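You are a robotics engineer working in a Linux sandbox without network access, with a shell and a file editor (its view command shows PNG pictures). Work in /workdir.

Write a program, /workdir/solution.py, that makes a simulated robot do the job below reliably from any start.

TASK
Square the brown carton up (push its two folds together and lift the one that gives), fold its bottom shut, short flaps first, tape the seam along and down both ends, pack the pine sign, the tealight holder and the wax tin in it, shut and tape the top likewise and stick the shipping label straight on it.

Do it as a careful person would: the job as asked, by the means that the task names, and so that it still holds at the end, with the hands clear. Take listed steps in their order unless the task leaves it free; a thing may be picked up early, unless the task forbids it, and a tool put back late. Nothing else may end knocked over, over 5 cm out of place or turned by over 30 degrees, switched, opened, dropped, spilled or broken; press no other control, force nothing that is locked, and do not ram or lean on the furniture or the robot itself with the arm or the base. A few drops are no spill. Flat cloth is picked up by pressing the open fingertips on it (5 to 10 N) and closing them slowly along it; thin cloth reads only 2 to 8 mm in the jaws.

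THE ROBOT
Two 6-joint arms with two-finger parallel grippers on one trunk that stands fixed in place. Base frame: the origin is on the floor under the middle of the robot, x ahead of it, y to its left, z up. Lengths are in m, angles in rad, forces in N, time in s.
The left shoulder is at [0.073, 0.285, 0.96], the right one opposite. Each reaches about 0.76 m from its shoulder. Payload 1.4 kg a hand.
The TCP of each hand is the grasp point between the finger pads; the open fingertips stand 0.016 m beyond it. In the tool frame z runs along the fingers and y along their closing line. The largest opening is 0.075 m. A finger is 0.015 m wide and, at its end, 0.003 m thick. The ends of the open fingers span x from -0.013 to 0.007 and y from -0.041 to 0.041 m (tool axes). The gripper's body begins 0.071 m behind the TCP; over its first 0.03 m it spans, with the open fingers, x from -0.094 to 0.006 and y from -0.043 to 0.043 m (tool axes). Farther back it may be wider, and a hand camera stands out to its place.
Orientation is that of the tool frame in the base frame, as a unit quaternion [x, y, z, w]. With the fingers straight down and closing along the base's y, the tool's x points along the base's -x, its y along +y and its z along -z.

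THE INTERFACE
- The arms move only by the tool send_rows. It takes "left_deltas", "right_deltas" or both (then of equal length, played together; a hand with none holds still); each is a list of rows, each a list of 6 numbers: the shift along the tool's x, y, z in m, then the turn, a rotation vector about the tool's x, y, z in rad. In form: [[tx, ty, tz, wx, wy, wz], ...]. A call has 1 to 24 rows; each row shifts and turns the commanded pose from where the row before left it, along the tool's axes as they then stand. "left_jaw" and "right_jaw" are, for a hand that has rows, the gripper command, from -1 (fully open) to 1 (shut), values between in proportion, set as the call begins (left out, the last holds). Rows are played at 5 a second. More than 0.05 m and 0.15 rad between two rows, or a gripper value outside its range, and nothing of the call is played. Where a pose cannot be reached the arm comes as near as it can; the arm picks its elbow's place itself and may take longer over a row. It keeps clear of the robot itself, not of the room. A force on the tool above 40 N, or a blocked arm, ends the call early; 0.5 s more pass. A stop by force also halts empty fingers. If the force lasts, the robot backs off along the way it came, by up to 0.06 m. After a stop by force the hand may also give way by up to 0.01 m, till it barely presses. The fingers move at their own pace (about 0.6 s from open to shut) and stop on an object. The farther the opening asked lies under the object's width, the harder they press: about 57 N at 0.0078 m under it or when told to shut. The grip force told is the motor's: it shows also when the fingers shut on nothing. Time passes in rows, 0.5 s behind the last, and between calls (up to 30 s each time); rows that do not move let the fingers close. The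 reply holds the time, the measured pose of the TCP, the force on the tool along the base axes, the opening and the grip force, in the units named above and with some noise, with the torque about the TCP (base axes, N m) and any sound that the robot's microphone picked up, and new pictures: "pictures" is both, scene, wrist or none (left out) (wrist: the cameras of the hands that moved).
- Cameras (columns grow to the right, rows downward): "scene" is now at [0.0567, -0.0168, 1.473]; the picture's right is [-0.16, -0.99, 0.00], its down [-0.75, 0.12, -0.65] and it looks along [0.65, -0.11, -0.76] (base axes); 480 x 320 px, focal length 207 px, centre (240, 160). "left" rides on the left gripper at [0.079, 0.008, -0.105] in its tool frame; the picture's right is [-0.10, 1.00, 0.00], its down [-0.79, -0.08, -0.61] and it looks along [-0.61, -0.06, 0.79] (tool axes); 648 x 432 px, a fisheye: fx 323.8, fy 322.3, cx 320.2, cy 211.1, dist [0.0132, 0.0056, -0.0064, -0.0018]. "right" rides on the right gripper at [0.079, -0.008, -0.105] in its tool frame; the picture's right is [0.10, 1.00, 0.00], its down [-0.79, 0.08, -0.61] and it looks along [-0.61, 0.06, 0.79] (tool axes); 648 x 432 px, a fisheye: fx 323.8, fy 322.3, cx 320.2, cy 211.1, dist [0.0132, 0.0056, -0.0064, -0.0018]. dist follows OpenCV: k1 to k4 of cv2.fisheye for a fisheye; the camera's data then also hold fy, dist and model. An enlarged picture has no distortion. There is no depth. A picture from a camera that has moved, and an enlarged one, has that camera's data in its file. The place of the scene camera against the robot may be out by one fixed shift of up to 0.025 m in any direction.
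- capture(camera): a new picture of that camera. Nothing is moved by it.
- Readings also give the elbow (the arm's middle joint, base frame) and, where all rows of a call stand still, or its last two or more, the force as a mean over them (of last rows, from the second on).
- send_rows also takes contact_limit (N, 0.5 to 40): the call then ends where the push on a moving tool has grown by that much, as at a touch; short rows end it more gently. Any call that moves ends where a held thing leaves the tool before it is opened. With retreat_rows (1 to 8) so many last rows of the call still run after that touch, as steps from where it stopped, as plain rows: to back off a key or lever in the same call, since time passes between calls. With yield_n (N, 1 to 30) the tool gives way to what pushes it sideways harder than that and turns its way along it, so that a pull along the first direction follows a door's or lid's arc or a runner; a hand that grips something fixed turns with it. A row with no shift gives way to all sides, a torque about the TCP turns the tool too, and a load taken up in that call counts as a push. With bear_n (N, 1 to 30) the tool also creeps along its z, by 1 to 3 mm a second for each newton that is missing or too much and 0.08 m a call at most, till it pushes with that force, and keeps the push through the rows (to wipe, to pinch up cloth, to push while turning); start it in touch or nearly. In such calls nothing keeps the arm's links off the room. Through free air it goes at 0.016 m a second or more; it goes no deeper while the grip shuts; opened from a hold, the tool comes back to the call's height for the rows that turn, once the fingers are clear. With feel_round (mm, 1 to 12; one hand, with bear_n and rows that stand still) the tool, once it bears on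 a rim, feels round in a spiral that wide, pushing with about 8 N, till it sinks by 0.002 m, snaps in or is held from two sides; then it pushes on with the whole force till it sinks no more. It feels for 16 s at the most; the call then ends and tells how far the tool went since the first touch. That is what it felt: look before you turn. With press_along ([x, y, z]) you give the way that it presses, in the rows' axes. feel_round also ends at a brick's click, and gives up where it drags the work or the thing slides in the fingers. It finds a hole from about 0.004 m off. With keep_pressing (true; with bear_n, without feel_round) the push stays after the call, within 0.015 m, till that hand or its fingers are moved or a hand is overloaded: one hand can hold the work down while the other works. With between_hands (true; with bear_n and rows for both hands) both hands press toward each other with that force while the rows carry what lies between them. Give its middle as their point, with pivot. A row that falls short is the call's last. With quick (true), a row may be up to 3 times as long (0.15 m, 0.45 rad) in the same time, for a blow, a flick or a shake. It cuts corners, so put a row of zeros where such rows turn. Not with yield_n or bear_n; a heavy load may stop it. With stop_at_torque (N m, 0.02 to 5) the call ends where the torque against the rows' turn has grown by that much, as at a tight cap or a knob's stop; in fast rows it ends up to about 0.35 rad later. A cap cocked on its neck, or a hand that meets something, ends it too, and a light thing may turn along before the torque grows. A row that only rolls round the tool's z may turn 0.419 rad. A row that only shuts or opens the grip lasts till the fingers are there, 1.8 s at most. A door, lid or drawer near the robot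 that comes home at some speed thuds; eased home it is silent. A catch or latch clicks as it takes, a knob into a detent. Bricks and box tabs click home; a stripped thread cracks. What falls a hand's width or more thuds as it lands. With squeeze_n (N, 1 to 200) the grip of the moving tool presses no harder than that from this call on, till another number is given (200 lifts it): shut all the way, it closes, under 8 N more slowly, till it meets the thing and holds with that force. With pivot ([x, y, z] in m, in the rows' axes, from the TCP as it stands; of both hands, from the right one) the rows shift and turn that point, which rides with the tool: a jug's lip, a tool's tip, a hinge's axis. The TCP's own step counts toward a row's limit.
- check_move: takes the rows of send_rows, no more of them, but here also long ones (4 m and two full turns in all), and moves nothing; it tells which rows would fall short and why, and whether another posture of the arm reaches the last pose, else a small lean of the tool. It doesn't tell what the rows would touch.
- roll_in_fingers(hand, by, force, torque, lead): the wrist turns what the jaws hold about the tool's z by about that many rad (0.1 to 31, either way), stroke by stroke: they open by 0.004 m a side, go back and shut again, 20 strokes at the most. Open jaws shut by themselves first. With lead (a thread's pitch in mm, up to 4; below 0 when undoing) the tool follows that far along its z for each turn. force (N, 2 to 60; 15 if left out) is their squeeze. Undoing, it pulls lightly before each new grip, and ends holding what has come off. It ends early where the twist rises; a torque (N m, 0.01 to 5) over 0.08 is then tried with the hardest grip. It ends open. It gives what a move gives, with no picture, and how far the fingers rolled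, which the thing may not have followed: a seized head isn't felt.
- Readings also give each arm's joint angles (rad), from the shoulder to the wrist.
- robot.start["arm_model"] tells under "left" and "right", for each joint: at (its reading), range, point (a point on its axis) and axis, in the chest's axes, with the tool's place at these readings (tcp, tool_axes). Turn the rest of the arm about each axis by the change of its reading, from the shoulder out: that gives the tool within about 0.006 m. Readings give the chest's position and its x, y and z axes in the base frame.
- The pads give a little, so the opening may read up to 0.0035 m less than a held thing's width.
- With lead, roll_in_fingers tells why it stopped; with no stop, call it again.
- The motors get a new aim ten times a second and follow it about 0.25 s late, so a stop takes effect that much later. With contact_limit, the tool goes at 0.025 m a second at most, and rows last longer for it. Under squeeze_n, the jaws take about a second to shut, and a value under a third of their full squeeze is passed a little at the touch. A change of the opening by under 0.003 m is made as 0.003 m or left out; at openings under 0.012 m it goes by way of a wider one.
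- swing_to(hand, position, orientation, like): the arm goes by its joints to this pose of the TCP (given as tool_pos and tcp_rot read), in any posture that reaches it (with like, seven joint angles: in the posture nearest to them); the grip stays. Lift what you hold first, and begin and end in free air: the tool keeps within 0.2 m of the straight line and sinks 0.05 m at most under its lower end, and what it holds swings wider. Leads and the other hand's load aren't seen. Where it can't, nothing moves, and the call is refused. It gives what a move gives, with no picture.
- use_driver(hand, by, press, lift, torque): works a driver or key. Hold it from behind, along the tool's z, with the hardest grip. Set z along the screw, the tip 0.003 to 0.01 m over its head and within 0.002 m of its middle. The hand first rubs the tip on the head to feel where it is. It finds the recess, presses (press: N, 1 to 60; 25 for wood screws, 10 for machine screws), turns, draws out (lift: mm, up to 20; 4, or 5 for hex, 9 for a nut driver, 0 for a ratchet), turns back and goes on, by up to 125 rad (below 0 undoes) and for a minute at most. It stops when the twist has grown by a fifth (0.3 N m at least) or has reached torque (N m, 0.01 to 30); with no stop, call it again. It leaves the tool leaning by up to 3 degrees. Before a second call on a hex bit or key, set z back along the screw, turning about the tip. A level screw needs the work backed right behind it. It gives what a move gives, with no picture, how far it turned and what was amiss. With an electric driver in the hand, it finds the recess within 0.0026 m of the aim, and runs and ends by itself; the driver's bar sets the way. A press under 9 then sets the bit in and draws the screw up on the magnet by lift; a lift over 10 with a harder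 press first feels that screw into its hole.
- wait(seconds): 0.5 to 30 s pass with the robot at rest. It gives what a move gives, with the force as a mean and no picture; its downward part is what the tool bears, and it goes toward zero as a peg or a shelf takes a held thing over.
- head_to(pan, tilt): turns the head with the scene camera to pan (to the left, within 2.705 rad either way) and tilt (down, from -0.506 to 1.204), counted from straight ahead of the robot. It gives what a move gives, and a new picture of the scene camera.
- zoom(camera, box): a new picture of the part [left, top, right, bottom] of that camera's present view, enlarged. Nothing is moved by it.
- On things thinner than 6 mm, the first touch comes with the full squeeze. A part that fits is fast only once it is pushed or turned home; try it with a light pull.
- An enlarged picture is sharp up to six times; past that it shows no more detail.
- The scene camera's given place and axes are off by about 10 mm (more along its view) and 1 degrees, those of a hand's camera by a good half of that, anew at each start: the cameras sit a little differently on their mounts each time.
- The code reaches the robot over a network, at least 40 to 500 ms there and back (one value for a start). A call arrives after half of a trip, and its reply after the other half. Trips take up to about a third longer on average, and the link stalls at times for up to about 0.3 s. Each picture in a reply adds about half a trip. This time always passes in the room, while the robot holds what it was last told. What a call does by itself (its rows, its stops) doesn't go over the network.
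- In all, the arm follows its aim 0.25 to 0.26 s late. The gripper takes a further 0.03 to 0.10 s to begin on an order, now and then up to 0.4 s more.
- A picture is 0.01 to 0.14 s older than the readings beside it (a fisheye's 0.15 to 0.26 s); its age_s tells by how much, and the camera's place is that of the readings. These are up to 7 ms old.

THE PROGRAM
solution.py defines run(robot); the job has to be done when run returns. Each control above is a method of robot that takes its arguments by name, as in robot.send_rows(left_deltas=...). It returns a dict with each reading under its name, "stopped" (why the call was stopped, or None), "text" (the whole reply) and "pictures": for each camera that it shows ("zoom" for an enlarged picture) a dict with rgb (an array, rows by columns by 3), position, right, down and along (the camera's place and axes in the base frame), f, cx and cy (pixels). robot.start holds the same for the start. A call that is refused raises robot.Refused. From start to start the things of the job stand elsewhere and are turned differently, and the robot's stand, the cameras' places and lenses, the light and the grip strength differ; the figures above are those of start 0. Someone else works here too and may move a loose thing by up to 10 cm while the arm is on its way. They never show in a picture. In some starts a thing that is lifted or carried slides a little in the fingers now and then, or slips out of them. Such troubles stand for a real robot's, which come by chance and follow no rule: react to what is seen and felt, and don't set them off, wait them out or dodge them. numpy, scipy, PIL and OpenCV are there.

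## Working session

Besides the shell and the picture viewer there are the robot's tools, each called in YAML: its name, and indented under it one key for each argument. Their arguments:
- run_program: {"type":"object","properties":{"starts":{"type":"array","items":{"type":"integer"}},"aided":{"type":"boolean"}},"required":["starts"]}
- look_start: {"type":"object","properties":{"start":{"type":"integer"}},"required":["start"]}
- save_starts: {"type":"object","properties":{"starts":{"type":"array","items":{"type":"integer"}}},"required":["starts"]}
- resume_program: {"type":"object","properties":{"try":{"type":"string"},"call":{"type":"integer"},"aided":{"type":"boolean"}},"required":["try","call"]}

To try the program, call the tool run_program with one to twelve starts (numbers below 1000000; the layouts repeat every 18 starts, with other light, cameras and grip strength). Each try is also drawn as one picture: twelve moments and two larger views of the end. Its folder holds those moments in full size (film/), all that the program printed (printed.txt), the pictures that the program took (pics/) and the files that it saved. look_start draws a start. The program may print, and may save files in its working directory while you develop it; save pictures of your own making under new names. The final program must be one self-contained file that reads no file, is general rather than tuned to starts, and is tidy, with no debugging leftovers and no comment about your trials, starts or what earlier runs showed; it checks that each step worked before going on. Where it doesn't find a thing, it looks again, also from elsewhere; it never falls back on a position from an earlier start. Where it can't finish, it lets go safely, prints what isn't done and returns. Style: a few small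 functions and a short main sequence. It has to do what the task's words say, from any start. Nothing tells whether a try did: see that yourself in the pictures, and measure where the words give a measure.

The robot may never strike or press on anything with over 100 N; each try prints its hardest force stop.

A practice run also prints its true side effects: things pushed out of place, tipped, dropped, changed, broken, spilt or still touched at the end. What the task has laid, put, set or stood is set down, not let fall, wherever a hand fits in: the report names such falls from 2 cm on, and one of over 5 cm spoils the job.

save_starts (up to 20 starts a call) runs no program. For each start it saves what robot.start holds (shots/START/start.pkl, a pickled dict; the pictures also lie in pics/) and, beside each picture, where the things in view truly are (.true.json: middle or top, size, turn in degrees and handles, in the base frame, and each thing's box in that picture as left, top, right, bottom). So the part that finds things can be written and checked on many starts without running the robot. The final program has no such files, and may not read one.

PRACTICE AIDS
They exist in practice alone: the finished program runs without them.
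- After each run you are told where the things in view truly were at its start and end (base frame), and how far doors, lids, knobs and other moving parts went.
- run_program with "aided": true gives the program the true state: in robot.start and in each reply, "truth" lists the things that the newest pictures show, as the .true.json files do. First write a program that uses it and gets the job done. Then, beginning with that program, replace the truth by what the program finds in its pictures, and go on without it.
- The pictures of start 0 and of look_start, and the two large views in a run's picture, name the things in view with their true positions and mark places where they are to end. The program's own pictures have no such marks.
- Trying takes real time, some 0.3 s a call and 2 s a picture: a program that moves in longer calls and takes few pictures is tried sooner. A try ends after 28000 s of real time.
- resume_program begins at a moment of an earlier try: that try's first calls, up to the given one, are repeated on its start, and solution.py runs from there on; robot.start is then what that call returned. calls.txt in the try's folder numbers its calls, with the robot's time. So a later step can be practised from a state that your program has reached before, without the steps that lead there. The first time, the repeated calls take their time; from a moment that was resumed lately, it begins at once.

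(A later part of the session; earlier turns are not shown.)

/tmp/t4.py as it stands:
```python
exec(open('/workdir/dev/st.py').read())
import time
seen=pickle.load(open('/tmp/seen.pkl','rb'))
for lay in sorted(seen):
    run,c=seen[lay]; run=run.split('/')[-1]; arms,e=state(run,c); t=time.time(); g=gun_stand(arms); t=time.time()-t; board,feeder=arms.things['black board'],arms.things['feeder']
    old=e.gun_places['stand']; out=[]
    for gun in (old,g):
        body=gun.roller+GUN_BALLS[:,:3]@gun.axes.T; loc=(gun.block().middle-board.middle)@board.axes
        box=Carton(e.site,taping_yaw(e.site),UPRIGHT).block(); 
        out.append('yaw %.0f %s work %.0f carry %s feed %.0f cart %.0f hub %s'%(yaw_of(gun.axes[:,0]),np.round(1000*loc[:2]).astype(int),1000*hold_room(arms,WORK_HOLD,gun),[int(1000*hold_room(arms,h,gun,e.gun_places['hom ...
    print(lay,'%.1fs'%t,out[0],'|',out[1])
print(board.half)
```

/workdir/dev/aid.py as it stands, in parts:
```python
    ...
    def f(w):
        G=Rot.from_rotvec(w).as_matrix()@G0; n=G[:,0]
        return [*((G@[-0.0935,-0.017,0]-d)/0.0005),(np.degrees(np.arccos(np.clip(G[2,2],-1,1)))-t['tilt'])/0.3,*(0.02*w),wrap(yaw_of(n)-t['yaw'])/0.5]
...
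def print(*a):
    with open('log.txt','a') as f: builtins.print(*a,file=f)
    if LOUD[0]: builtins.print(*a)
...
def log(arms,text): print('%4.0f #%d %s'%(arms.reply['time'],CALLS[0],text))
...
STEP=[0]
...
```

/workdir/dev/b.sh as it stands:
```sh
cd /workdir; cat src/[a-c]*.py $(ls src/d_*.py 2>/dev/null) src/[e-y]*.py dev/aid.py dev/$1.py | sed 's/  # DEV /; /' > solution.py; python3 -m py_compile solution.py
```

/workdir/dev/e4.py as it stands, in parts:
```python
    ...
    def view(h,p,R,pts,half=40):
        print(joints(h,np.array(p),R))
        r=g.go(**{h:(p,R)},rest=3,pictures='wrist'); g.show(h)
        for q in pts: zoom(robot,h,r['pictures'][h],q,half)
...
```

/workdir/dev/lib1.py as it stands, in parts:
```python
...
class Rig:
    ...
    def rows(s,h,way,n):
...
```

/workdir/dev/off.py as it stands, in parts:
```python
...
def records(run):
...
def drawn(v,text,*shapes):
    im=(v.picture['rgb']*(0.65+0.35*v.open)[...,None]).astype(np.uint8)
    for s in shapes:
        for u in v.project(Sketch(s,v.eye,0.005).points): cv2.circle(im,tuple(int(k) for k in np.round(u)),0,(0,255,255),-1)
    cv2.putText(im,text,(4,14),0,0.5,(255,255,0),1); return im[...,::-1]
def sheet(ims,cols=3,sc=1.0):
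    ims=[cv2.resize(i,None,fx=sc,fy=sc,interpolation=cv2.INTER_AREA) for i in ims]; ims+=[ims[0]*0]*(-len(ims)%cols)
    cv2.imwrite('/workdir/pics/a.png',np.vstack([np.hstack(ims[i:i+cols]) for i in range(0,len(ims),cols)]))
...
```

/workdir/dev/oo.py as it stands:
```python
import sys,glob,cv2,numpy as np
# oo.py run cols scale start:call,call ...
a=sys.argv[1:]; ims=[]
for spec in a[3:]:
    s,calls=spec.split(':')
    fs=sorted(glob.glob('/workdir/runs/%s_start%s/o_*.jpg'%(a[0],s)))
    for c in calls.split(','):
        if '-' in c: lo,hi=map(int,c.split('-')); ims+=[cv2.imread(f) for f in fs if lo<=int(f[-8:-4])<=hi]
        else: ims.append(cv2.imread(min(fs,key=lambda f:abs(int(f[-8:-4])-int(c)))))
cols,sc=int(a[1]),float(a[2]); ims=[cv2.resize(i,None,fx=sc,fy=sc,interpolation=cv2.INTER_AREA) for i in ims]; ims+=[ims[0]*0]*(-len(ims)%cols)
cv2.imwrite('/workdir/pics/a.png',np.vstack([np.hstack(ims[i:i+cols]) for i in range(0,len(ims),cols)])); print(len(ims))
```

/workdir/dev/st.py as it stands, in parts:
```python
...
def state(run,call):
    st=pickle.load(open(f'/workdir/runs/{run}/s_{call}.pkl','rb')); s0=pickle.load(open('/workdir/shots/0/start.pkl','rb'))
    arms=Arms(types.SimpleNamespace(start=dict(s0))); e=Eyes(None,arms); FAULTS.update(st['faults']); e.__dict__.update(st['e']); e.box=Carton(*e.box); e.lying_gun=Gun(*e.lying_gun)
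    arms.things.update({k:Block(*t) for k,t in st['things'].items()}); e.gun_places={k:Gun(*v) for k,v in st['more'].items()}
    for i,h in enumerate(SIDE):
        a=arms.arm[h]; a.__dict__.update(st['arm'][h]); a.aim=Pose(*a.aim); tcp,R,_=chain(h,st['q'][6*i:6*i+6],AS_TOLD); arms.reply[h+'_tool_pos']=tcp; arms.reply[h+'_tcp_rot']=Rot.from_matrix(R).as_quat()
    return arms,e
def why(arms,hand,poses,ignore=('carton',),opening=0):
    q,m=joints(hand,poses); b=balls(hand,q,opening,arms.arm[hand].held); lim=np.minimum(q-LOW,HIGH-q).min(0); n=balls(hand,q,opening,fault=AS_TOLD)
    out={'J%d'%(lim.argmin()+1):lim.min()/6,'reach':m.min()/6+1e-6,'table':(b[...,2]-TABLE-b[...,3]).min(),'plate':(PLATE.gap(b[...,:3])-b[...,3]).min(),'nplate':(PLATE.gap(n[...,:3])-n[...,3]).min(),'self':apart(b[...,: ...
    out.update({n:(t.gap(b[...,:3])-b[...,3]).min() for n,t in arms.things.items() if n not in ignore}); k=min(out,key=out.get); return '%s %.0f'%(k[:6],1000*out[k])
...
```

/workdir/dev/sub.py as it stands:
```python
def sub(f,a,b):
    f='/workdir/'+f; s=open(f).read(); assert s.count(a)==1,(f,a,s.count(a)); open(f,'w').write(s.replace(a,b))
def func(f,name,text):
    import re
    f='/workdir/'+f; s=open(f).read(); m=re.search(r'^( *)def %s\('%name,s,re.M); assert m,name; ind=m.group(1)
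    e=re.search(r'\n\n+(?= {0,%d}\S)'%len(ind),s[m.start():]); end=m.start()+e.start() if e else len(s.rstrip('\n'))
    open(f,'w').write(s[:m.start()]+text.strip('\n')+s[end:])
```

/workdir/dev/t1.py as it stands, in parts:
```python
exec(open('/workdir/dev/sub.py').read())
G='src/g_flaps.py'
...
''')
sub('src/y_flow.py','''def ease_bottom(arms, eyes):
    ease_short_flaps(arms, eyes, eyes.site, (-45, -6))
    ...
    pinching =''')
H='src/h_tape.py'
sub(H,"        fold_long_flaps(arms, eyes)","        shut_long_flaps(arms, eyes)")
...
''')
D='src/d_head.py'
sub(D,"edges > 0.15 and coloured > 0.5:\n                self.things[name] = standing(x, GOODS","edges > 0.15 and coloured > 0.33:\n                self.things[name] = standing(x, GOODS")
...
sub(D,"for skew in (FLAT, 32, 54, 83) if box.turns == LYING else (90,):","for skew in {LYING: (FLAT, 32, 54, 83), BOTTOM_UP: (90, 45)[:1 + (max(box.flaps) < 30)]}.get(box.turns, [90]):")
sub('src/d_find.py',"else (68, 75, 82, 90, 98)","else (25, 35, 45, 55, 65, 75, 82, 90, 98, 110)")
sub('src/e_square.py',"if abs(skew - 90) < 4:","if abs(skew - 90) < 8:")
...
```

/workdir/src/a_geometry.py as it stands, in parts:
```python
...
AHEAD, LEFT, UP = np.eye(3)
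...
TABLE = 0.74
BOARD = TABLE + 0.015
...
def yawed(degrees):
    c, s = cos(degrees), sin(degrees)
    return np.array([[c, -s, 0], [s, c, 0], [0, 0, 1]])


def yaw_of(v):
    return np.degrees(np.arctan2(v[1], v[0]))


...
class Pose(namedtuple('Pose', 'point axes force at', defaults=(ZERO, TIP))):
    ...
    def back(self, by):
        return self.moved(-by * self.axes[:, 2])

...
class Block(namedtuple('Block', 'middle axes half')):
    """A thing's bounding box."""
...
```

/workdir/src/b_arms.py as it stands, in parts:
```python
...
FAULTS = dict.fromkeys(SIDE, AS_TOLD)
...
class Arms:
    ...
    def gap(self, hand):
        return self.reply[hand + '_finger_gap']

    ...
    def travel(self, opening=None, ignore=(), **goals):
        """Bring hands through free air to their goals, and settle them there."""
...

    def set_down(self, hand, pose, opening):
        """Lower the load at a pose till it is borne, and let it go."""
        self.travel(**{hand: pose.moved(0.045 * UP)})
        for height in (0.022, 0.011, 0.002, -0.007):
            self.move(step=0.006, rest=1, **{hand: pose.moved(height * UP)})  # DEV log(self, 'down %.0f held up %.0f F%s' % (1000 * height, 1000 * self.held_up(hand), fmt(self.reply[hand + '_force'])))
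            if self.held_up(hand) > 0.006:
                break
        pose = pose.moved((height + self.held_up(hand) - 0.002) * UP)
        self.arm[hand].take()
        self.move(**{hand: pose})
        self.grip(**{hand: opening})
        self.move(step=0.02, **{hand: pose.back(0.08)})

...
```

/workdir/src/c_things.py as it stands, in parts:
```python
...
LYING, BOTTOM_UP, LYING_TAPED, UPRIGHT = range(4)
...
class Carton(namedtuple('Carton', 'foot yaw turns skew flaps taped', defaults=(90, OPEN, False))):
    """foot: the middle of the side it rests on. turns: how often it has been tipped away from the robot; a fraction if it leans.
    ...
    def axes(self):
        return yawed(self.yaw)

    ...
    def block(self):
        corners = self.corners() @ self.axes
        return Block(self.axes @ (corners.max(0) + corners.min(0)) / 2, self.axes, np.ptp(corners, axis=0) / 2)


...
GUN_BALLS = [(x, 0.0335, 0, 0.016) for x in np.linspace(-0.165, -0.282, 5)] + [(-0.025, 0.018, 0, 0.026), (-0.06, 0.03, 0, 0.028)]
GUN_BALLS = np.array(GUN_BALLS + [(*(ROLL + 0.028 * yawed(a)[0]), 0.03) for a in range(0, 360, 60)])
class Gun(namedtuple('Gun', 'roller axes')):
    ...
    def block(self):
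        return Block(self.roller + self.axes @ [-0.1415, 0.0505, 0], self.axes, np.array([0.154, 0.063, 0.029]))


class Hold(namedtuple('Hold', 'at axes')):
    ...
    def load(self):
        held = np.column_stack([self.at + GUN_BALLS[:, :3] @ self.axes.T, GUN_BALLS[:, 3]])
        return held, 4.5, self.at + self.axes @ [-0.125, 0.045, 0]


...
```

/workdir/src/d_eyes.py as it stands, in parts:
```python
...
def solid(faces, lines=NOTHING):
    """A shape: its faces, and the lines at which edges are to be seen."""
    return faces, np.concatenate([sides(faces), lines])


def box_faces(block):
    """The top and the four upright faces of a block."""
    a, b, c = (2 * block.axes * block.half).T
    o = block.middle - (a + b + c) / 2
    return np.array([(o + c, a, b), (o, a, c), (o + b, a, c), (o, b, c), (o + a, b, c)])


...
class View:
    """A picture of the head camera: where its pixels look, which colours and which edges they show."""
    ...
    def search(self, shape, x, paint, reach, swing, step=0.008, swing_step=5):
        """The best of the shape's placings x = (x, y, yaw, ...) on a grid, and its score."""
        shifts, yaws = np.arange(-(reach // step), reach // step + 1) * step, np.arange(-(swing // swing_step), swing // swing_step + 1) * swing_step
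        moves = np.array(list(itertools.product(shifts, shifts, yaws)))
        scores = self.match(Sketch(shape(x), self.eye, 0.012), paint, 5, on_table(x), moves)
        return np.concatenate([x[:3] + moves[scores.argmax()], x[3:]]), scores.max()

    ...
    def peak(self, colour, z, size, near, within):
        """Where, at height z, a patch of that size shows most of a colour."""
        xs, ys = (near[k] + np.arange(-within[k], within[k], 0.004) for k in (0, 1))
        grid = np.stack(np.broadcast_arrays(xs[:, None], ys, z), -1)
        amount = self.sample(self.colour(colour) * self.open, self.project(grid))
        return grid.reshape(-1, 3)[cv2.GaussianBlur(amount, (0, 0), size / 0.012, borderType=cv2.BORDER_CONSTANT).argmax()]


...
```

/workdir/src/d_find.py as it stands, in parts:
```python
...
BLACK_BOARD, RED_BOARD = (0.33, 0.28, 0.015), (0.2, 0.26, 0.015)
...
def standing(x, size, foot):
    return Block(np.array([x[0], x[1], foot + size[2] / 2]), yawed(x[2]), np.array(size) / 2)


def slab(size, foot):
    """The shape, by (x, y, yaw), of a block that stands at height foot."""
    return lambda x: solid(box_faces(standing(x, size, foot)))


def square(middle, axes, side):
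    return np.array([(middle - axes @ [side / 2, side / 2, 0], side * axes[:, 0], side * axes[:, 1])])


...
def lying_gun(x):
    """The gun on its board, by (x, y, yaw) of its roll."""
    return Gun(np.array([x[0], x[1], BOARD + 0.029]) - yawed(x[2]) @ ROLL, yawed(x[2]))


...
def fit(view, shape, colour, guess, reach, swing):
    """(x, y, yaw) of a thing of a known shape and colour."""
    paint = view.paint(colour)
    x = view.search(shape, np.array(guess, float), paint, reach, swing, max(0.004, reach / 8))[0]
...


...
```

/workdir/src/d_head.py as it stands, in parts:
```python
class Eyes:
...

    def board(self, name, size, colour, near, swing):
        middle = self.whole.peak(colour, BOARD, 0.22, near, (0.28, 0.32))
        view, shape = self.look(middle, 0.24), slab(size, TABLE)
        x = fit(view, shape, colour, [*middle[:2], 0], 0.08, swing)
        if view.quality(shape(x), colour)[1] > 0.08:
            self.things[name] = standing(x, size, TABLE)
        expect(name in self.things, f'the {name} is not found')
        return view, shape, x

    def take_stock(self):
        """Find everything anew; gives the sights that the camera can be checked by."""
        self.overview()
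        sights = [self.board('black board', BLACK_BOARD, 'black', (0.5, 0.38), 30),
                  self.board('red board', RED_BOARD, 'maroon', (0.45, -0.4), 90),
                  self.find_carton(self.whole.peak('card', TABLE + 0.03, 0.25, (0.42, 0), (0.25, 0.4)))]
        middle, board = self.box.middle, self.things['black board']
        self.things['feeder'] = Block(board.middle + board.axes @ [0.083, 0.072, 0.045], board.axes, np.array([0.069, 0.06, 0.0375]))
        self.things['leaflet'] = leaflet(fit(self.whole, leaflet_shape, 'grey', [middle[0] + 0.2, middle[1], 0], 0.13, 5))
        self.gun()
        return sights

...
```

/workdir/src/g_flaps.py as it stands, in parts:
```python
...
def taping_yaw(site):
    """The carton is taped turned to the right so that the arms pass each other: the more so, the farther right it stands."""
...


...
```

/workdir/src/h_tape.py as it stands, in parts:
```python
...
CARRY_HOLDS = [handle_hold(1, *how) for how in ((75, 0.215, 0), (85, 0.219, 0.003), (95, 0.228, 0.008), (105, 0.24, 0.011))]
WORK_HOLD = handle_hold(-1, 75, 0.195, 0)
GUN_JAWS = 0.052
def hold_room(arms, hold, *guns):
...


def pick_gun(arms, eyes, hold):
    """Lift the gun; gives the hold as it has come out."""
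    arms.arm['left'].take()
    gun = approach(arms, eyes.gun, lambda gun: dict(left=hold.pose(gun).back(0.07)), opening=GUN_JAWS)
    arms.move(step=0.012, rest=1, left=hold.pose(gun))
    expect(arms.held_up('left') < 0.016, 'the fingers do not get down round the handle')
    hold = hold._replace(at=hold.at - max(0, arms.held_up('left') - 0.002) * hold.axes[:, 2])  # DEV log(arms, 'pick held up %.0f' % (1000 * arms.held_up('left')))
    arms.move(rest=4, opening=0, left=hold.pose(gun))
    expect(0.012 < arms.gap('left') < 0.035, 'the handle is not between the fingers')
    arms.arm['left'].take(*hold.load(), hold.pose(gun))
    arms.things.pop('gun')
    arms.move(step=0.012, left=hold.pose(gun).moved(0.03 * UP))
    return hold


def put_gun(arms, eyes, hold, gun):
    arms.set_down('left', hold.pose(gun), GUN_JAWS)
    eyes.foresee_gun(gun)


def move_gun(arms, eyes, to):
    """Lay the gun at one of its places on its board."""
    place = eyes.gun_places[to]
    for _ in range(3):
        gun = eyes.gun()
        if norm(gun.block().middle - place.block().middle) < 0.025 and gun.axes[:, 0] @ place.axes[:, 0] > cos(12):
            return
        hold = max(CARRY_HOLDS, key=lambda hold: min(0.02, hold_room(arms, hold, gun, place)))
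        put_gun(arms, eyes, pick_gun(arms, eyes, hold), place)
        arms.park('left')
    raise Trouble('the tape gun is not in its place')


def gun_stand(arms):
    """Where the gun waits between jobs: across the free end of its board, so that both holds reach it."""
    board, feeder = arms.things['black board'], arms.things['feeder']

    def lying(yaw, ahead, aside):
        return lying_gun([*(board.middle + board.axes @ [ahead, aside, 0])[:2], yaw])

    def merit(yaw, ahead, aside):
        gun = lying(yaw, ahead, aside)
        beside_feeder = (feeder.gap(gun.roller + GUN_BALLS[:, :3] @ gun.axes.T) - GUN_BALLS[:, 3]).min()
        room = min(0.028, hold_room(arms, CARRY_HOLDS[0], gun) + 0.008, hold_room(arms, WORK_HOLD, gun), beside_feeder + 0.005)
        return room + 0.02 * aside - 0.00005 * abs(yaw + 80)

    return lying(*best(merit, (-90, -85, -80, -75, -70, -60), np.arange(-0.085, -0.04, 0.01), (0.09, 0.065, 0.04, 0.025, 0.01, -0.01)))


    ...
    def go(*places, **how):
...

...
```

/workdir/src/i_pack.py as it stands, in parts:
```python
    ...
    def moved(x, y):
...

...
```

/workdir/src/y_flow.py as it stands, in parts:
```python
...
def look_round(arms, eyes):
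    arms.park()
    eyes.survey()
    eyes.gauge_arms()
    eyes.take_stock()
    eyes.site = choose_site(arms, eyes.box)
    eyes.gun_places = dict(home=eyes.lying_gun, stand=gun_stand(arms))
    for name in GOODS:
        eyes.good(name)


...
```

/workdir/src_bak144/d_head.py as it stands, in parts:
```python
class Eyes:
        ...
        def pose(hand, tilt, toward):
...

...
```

resume_program:
  try: "204_start122"
  call: 106
  aided: true

```text
start 122: the program ran to its end; ended at 222 s after 15 calls; force stops 0; side effects: tape gun is still touched; picture: runs/210_start122/film.png
truly, at the start (base frame, m): pine sign middle [0.267, -0.421, 0.764], turned 57.0 degrees; brown carton inside top [0.285, -0.005, 0.818], turned -90.0 degrees; tealight holder middle [0.394, -0.45, 0.775], turned 51.0 degrees; wax tin middle [0.337, -0.53, 0.769], turned 55.0 degrees; shipping label middle [0.405, 0.357, 0.83], turned -90.0 degrees; brown carton left bottom flap middle [0.245, 0.025, 0.748], turned to 0.0 degrees (shut 90.0, open 0.0); brown carton left wall middle [0.33, 0.025, 0.748], turned to 2.0 degrees (shut 90.0, open 0.0); brown carton front bottom flap middle [0.241, -0.005, 0.742], turned to 0.0 degrees (shut 90.0, open 0.0); brown carton right bottom flap middle [0.245, -0.185, 0.744], turned to -0.0 degrees (shut 90.0, open 0.0); brown carton back bottom flap middle [0.241, -0.155, 0.751], turned to 0.0 degrees (shut 90.0, open 0.0); brown carton back wall middle [0.33, -0.155, 0.751], turned to 178.0 degrees (shut 90.0, open 0.0); brown carton left top flap middle [0.415, 0.025, 0.748], turned to 0.0 degrees (shut 90.0, open 0.0); brown carton front top flap middle [0.419, -0.005, 0.742], turned to 0.0 degrees (shut 90.0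, open 0.0); red work board middle [0.324, -0.462, 0.747], turned 55.0 degrees; brown carton back top flap middle [0.419, -0.155, 0.751], turned to 0.0 degrees (shut 90.0, open 0.0); red tape gun middle [0.334, 0.217, 0.784], turned 0.0 degrees
truly, at the end (base frame, m): pine sign middle [0.267, -0.421, 0.764], turned 57.0 degrees; brown carton inside top [0.285, -0.005, 0.818], turned -90.0 degrees; tealight holder middle [0.394, -0.45, 0.775], turned 51.0 degrees; wax tin middle [0.337, -0.53, 0.769], turned 55.0 degrees; shipping label middle [0.405, 0.357, 0.83], turned -90.0 degrees; red tape gun middle [0.286, 0.328, 0.812], turned -81.0 degrees; black work board middle [0.34, 0.285, 0.747], turned -90.0 degrees; label feeder middle [0.431, 0.357, 0.792], turned -90.0 degrees; red work board middle [0.324, -0.462, 0.747], turned 55.0 degrees; brown carton right bottom flap middle [0.245, -0.185, 0.744], turned to -0.0 degrees (shut 90.0, open 0.0); brown carton left bottom flap middle [0.245, 0.025, 0.748], turned to 0.0 degrees (shut 90.0, open 0.0); brown carton right wall middle [0.33, -0.185, 0.744], turned to 2.0 degrees (shut 90.0, open 0.0); brown carton left wall middle [0.33, 0.025, 0.748], turned to 2.0 degrees (shut 90.0, open 0.0); brown carton back bottom flap middle [0.241, -0.155, 0.751], turned to 0.0 degrees (shut 90.0, open 0.0); brown carton back wall middle [0.33, -0.155, 0.751], turned to 178.0 degrees (shut 90.0, open 0.0); brown carton front bottom flap middle [0.241, -0.005, 0.742], turned to 0.0 degrees (shut 90.0, open 0.0)
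truly, parts that move: brown carton left bottom flap turns from 90 (shut) to 0 (open) degrees: 0 at the start, 0 to 0 on the way, 0 at the end; brown carton left wall turns from 90 (shut) to 0 (open) degrees: 2 at the start, 2 to 2 on the way, 2 at the end; brown carton front bottom flap turns from 90 (shut) to 0 (open) degrees: 0 at the start, 0 to 0 on the way, 0 at the end; brown carton right bottom flap turns from 90 (shut) to 0 (open) degrees: -0 at the start, -0 to -0 on the way, -0 at the end; brown carton back bottom flap turns from 90 (shut) to 0 (open) degrees: 0 at the start, 0 to 0 on the way, 0 at the end; brown carton back wall turns from 90 (shut) to 0 (open) degrees: 178 at the start, 178 to 178 on the way, 178 at the end; brown carton left top flap turns from 90 (shut) to 0 (open) degrees: 0 at the start, 0 to 0 on the way, 0 at the end; brown carton front top flap turns from 90 (shut) to 0 (open) degrees: 0 at the start, 0 to 0 on the way, 0 at the end
RESTORE MISMATCH 184.6 190.6
 191 #105 > pick_gun
 198 #109 pick held up 0
0.09 [ 0.18 -0.13  2.44  0.79  0.25  1.63] [ 0.003  0.005 -0.    -0.025 -0.036  0.007] (1 -3 0) [0.61, 0.22, 0.12] (3 -1 2) [array([0.273, 0.337, 1.108]), array([0.273, 0.337, 1.034])]
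0.045 [0.19 0.01 2.54 0.59 0.24 1.64] [-0.011 -0.049  0.006 -0.05  -0.031 -0.031] (6 3 -6) [0.58, 0.28, -0.23] (11 0 2) [array([0.276, 0.338, 1.059]), array([0.273, 0.338, 0.985])]
0.035 [0.2  0.03 2.57 0.52 0.23 1.64] [-0.011 -0.002 -0.008 -0.03   0.013 -0.036] (0 -2 0) [0.34, 0.21, -0.17] (10 0 2) [array([0.271, 0.34 , 1.05 ]), array([0.27 , 0.339, 0.976])]
```

```bash
cd /workdir && cat > /tmp/t10.py <<'EOF'
exec(open('/workdir/dev/st.py').read())
arms,e=state('204_start122',106); place=e.gun_places['stand']
print(place.block().middle,yaw_of(place.axes[:,0]),place.hub,arms.things['black board'],arms.things['feeder'],e.lying_gun.block().middle,FAULTS)
EOF
python3 /tmp/t10.py; python3 dev/oo.py 210 3 1.0 122:900-902
```

```text
[0.293 0.326 0.784] -80.0 [0.307 0.296 0.81 ] Block(middle=array([0.361, 0.285, 0.747]), axes=array([[ 1.  ,  0.02,  0.  ],
       [-0.02,  1.  ,  0.  ],
       [ 0.  ,  0.  ,  1.  ]]), half=array([0.165, 0.14 , 0.007])) Block(middle=array([0.446, 0.355, 0.792]), axes=array([[ 1.  ,  0.02,  0.  ],
       [-0.02,  1.  ,  0.  ],
       [ 0.  ,  0.  ,  1.  ]]), half=array([0.069, 0.06 , 0.037])) [0.335 0.219 0.784] {'left': array([-0.006, -0.009, -0.009,  0.054,  0.024, -0.052,  0.009,  0.001,  0.002]), 'right': array([ 0.005, -0.009,  0.005,  0.075,  0.01 , -0.058,  0.024, -0.001,  0.003])}
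3
```

View /workdir/pics/a.png

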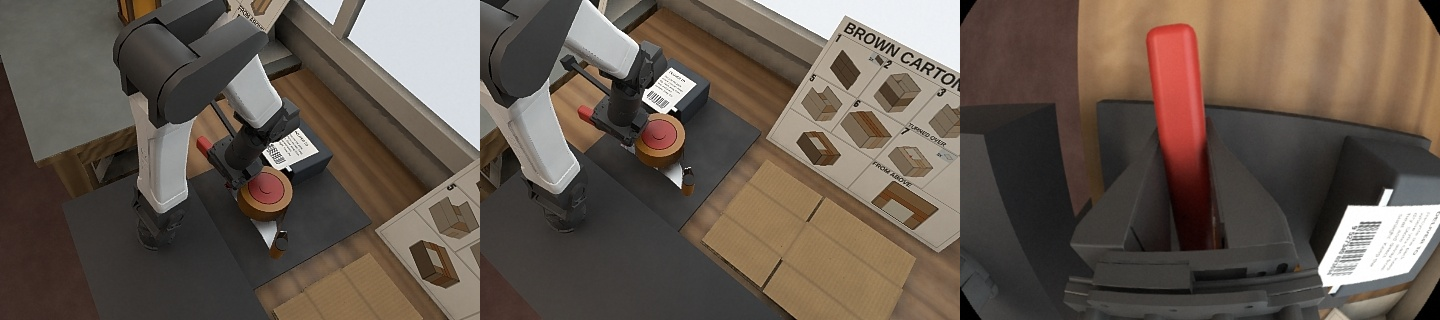

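```bash
cd /workdir && cat > /tmp/t11.py <<'EOF'
exec(open('/workdir/dev/off.py').read())
import re
data=[]
for run in sorted(glob.glob('runs/204_start*')+glob.glob('runs/200_start*')+glob.glob('runs/194_start*')+glob.glob('runs/188_start*')):
    ds=[]; T={}
    for d in records(run[5:]):
        if d['call']>110: break
        T.update(d['th'])
        if d['tag']=='board': ds.append(d)
    if len(ds)<5 or 'black work board' not in T: continue
    t=T['black work board']; f=T.get('label feeder'); d=ds[4]; v=d['view'](); tr=np.array([*t['centre'][:2],t['yaw']+90])
    middle=d['w'].peak('black',BOARD,0.22,(0.5,0.38),(0.28,0.32)); x=fit(v,slab(BLACK_BOARD,TABLE),'black',[*middle[:2],0],0.08,30)
    if f: fr=(np.array(f['centre'])-t['centre'])@yawed(tr[2]),f['size'],f['foot_top_z']
    data.append((run[5:],d['pic'],d['mount'],d['w'].picture,d['hidden'],tr))
    print(run[5:],np.round((x-tr)*[1000,1000,1]).astype(int),end='; ')
print(fr); pickle.dump(data,open('/tmp/boards.pkl','wb'))
EOF
python3 /tmp/t11.py
```

```text
188_start101 [-4  1  1]; 188_start104 [24 -2 -1]; 188_start109 [-2 -3  0]; 188_start110 [2 2 0]; 188_start111 [ 0 -5  0]; 188_start112 [ 4 -7 -1]; 188_start113 [-2  1  0]; 188_start114 [0 4 0]; 188_start115 [ 1 -4 -1]; 188_start116 [-5  3 -1]; 188_start117 [6 1 0]; 194_start110 [3 2 0]; 194_start115 [ 1 -5 -1]; 194_start117 [4 2 0]; 194_start118 [2 3 0]; 194_start119 [0 0 0]; 194_start120 [ 3 -2  0]; 194_start121 [ 2 -1  0]; 194_start122 [-1  0 -1]; 194_start123 [7 2 0]; 194_start124 [ 0 -2  0]; 194_start125 [-3  1 -1]; 194_start126 [ 0 -3  0]; 200_start115 [ 1 -4 -1]; 200_start120 [ 3 -3  0]; 200_start122 [22  0 -1]; 200_start123 [7 2 0]; 200_start127 [ 0 -2  0]; 200_start128 [0 4 0]; 200_start129 [-1 -1  1]; 200_start130 [ 3 -6 -1]; 200_start131 [-1  3  0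]; 200_start132 [ 5 -3 -1]; 200_start133 [ 2 -3 -1]; 200_start134 [ 2  8 -1]; 204_start122 [21  0 -1]; 204_start123 [7 2 0]; 204_start129 [ 1 -3  0]; 204_start130 [ 3 -6 -1]; 204_start133 [ 2 -3  0]; 204_start134 [ 2  8 -1]; 204_start135 [-1  6  0]; 204_start136 [-4  0 -1]; 204_start137 [1 1 0]; 204_start138 [0 1 0]; 204_start142 [ 0 -2  0]; (array([0.092, 0.071, 0.045]), [0.12, 0.118, 0.075], [0.755, 0.83])
```

```bash
cd /workdir && cat > /tmp/t12.py <<'EOF'
exec(open('/workdir/dev/off.py').read())
data=pickle.load(open('/tmp/boards.pkl','rb')); V=[]
for run,pic,mount,wp,hidden,tr in data:
    w=View(wp,mount); V.append((run,w,View(pic,mount,w,hidden),tr))
for depth in (0.1,0.118):
    def shape(x):
        b=standing(x,BLACK_BOARD,TABLE); f=Block(b.middle+b.axes@[0.151-depth/2,0.071,0.045],b.axes,np.array([depth/2,0.06,0.0375]))
        return solid(np.vstack([box_faces(b),box_faces(f)]))
    E=[]; ims=[]
    for run,w,v,tr in V:
        middle=w.peak('black',BOARD,0.22,(0.5,0.38),(0.28,0.32)); x=fit(v,shape,'black',[*middle[:2],0],0.08,30); E.append((x-tr)*[1000,1000,1])
        if run in ('204_start122','188_start104','204_start123'): ims.append(drawn(v,run,shape(x)))
    E=np.array(E); print(depth,E.mean(0),E.std(0),np.abs(E).max(0),[(V[i][0],E[i].round()) for i in np.abs(E[:,0]).argsort()[-3:]])
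sheet(ims,3)
EOF
python3 /tmp/t12.py
```

```text
0.1 [-0.367  0.264  0.262] [2.906 3.451 0.556] [5.748 8.57  1.356] [('188_start117', array([ 5.,  2., -0.])), ('188_start104', array([-5., -1.,  1.])), ('188_start116', array([-6.,  3., -1.]))]
0.118 [0.62  0.343 0.079] [2.803 3.524 0.453] [5.808 8.878 0.871] [('204_start123', array([6., 3., 1.])), ('200_start123', array([6., 3., 1.])), ('188_start117', array([ 6.,  2., -0.]))]
```

View /workdir/pics/a.png

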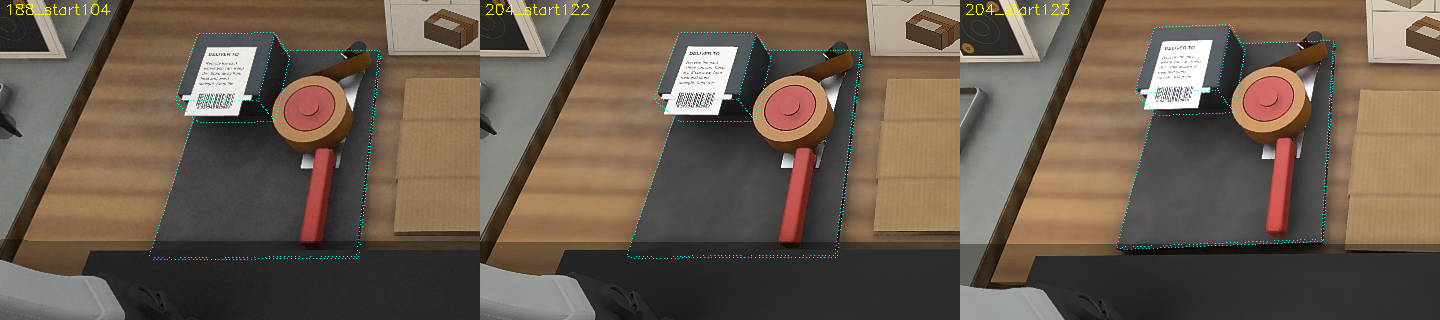

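```bash
cd /workdir && cat > /tmp/e5.py <<'EOF'
exec(open('/workdir/dev/sub.py').read())
sub('src/d_find.py','''def square(middle, axes, side):''','''def feeder(board, overhang=0.0):
    """The label feeder on the black board; the label overhangs it toward the robot."""
    return Block(board.middle + board.axes @ [0.096 - overhang / 2, 0.072, 0.045], board.axes, np.array([0.055 + overhang / 2, 0.06, 0.0375]))


def board_and_feeder(x):
    board = standing(x, BLACK_BOARD, TABLE)
    return solid(np.vstack([box_faces(board), box_faces(feeder(board))]))


def square(middle, axes, side):''')
H='src/d_head.py'
sub(H,"def board(self, name, size, colour, near, swing):","def board(self, name, size, colour, near, swing, laden=None):")
sub(H,"x = fit(view, shape, colour, [*middle[:2], 0], 0.08, swing)\n        if view.quality","x = fit(view, laden or shape, colour, [*middle[:2], 0], 0.08, swing)\n        if view.quality")
sub(H,"(0.5, 0.38), 30),","(0.5, 0.38), 30, board_and_feeder),")
sub(H,'''        middle, board = self.box.middle, self.things['black board']
        self.things['feeder'] = Block(board.middle + board.axes @ [0.083, 0.072, 0.045], board.axes, np.array([0.069, 0.06, 0.0375]))
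''','''        middle, self.things['feeder'] = self.box.middle, feeder(self.things['black board'], 0.03)
''')
sub('src/h_tape.py',"board, feeder = arms.things['black board'], arms.things['feeder']\n\n    def lying","board = arms.things['black board']\n\n    def lying")
sub('src/h_tape.py',"(feeder.gap(gun.roller","(arms.things['feeder'].gap(gun.roller")
EOF
python3 /tmp/e5.py; grep -n "feeder" src/*.py | grep -v "'feeder'" | cut -c1-160; cat > /tmp/t13.py <<'EOF'
exec(open('/workdir/dev/st.py').read())
for run,c,dx in (('204_start122',106,-0.021),('200_start123',None,0)):
    if c is None: c=int(re.search(r'#(\d+) STEP 1 ',open('runs/'+run+'/log.txt').read())[1])
    arms,e=state(run,c); b=arms.things['black board']; b=arms.things['black board']=b._replace(middle=b.middle+dx*AHEAD); f=arms.things['feeder']=feeder(b,0.03); rows=[]
    box=Carton(e.site,taping_yaw(e.site),UPRIGHT).block(); print(b.middle,e.site,e.box.foot)
    for yaw,ahead,aside in itertools.product((-110,-100,-95,-90,-85,-80,-75,-70),np.arange(-0.085,-0.01,0.01),(0.09,0.065,0.04,0.025,0.01,-0.01,-0.025,-0.04)):
        gun=lying_gun([*(b.middle+b.axes@[ahead,aside,0])[:2],yaw]); body=gun.roller+GUN_BALLS[:,:3]@gun.axes.T; fe=(f.gap(body)-GUN_BALLS[:,3]).min(); w=hold_room(arms,WORK_HOLD,gun); cs=[hold_room(arms,h,gun) for h in CARRY_HOLDS]
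        rows.append((min(fe+0.005,w,cs[0]+0.008),min(fe+0.005,w,cs[3]+0.008),yaw,round(ahead,3),aside,'feed %.0f'%(1000*fe),why(arms,'left',[WORK_HOLD.pose(gun).back(k) for k in (0,0.08)],('gun','black board'),0.052),np.round(1000*np.array(cs)),'cart %.0f'%(1000*(box.gap(body)-GUN_BALLS[:,3]).min())))
    for r in sorted(rows,key=lambda r:-r[0])[:4]: print(*r[2:])
    print()
    for r in sorted([r for r in rows if r[4]>-0.02],key=lambda r:-r[1])[:4]: print(*r[2:])
    print('chosen',(gun_stand(arms).hub-b.middle)@b.axes,yaw_of(gun_stand(arms).axes[:,0]))
EOF
python3 /tmp/t13.py
```

```text
src/d_find.py:21:def feeder(board, overhang=0.0):
src/d_find.py:22:    """The label feeder on the black board; the label overhangs it toward the robot."""
src/d_find.py:26:def board_and_feeder(x):
src/d_find.py:28:    return solid(np.vstack([box_faces(board), box_faces(feeder(board))]))
src/d_head.py:38:        sights = [self.board('black board', BLACK_BOARD, 'black', (0.5, 0.38), 30, board_and_feeder),
src/d_head.py:144:        """The label on its feeder; its x points away from the robot."""
src/h_tape.py:55:        room = min(0.028, hold_room(arms, CARRY_HOLDS[0], gun) + 0.008, hold_room(arms, WORK_HOLD, gun), beside_feeder + 0.005)
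src/j_label.py:34:    """Pinch the end that hangs over the feeder, and peel the label off backward and up."""
src/j_label.py:92:    """Turn the carton so that the label can be laid, and bring the label from its feeder, unless it is in the hand already."""
[0.34  0.285 0.747] [ 0.35 -0.01  0.74] [ 0.329 -0.004  0.74 ]
-90 -0.055 -0.04 feed 26 feeder 21 [11. 21. 22. 23.] cart 74
-85 -0.045 -0.04 feed 19 nplate 18 [24. 25. 24. 20.] cart 57
-80 -0.035 -0.04 feed 12 nplate 15 [26. 23. 21. 17.] cart 40
-85 -0.045 -0.025 feed 9 nplate 18 [16. 26. 24. 20.] cart 64

-95 -0.065 0.01 feed 21 feeder 25 [-40. -12.   8.  18.] cart 117
-90 -0.065 0.025 feed 21 nplate 33 [-38. -10.  10.  15.] cart 119
-90 -0.065 0.01 feed 22 plate 27 [-29.   1.  13.  14.] cart 109
-90 -0.065 -0.01 feed 23 plate 20 [-16.  12.  12.  14.] cart 97
chosen [-0.055 -0.01   0.063] -85.0
[0.363 0.27  0.747] [ 0.34 -0.02  0.74] [ 0.312 -0.013  0.74 ]
-85 -0.055 -0.04 feed 26 feeder 28 [33. 31. 29. 26.] cart 34
-95 -0.085 -0.04 feed 51 nplate 30 [18. 21. 21. 21.] cart 72
-90 -0.075 -0.04 feed 43 nplate 25 [24. 24. 24. 26.] cart 59
-90 -0.065 -0.025 feed 27 feeder 25 [25. 34. 33. 30.] cart 59

-95 -0.075 0.025 feed 30 feeder 36 [-24.   2.  21.  29.] cart 108
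-90 -0.075 0.025 feed 31 plate 35 [-12.  16.  24.  24.] cart 101
-90 -0.075 0.04 feed 31 nplate 42 [-22.   5.  24.  24.] cart 113
-90 -0.075 0.01 feed 31 nplate 30 [-3. 24. 24. 25.] cart 89
chosen [-0.065  0.01   0.063] -85.0
```

```bash
cd /workdir && cat > /tmp/e6.py <<'EOF'
exec(open('/workdir/dev/sub.py').read())
F='src/h_tape.py'
sub(F,'''def pick_gun(arms, eyes, hold):''','''def carry_hold(arms, *guns):
    return max(CARRY_HOLDS, key=lambda hold: min(0.02, hold_room(arms, hold, *guns)))


def pick_gun(arms, eyes, hold):''')
sub(F,'''        hold = max(CARRY_HOLDS, key=lambda hold: min(0.02, hold_room(arms, hold, gun, place)))
        put_gun(arms, eyes, pick_gun(arms, eyes, hold), place)''','''        put_gun(arms, eyes, pick_gun(arms, eyes, carry_hold(arms, gun, place)), place)''')
sub(F,"def gun_stand(arms):","def gun_stand(arms, home):")
sub(F,"    board = arms.things['black board']\n\n    def lying","    board, carry = arms.things['black board'], carry_hold(arms, home)\n\n    def lying")
sub(F,"hold_room(arms, CARRY_HOLDS[0], gun) + 0.008","hold_room(arms, carry, gun) + 0.008")
sub(F,"(-90, -85, -80, -75, -70, -60)","(-95, -90, -85, -80, -75, -70, -60)")
sub(F,"arms.set_down('left', hold.pose(gun), GUN_JAWS)","arms.set_down('left', hold.pose(gun), GUN_JAWS, 0.08)")
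sub('src/y_flow.py',"stand=gun_stand(arms))","stand=gun_stand(arms, eyes.lying_gun))")
B='src/b_arms.py'
sub(B,'''def set_down(self, hand, pose, opening):
        """Lower the load at a pose till it is borne, and let it go."""
        self.travel(**{hand: pose.moved(0.045 * UP)})''','''def set_down(self, hand, pose, opening, above=0.045):
        """Lower the load at a pose till it is borne, and let it go."""
        self.travel(**{hand: pose.moved(above * UP)})''')
EOF
python3 /tmp/e6.py; sed -i 's/g=gun_stand(arms)/g=gun_stand(arms,e.gun_places["home"])/; s/board,feeder=/board,feed=/; s/feeder.gap/feed.gap/' /tmp/t4.py; python3 /tmp/t4.py | cut -d'|' -f2 | cat -n; grep -n "set_down" src/*.py | cut -c1-140; sh dev/b.sh m1
```

```text
     1	 yaw -80 [-98 121] work 48 carry [29, 46, 4, -50] feed 43 cart 141 hub [-85  90]
     2	 yaw -60 [-109  114] work 48 carry [28, 52, 56, 51] feed 41 cart 141 hub [-85  90]
     3	 yaw -75 [-102  119] work 48 carry [23, 44, 56, 23] feed 42 cart 137 hub [-85  90]
     4	 yaw -60 [-110  113] work 28 carry [24, 40, 26, -21] feed 41 cart 243 hub [-85  90]
     5	 yaw -80 [-92 119] work 48 carry [22, 40, 52, 14] feed 32 cart 136 hub [-75  90]
     6	 yaw -70 [-102   94] work 48 carry [24, 43, 55, 19] feed 42 cart 152 hub [-85  65]
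     7	 yaw -70 [-103  119] work 46 carry [28, 44, 26, -42] feed 42 cart 211 hub [-85  90]
     8	 yaw -75 [-103  118] work 48 carry [28, 50, 56, 42] feed 42 cart 134 hub [-85  90]
     9	 yaw -60 [-99  64] work 48 carry [23, 46, 56, 52] feed 31 cart 166 hub [-75  40]
    10	 yaw -70 [-104  118] work 48 carry [25, 46, 57, 42] feed 41 cart 147 hub [-85  90]
    11	 yaw -60 [-80  13] work 48 carry [12, 32, 45, 52] feed 16 cart 195 hub [-55 -10]
    12	 yaw -70 [-102   94] work 48 carry [23, 44, 56, 37] feed 42 cart 128 hub [-85  65]
    13	 yaw -70 [-109  114] work 48 carry [24, 43, 55, 42] feed 41 cart 158 hub [-85  90]
    14	 yaw -80 [-90 120] work 48 carry [20, 36, 44, -22] feed 32 cart 150 hub [-75  90]
    15	 yaw -80 [-80  95] work 46 carry [-31, -25, -14, 0] feed 23 cart 124 hub [-65  65]
    16	 yaw -80 [-78 121] work 48 carry [-20, 1, 12, 25] feed 23 cart 141 hub [-65  90]
    17	 yaw -60 [-86  51] work 33 carry [15, 30, 30, 30] feed 21 cart 106 hub [-65  25]
    18	 yaw -70 [-95  92] work 45 carry [21, 35, 43, 43] feed 31 cart 121 hub [-75  65]
    19	[0.165 0.14  0.007]
src/b_arms.py:314:    def set_down(self, hand, pose, opening, above=0.045):
src/h_tape.py:32:    arms.set_down('left', hold.pose(gun), GUN_JAWS, 0.08)
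src/y_flow.py:53:            arms.set_down(hand, arm.origin, 0.075)
```

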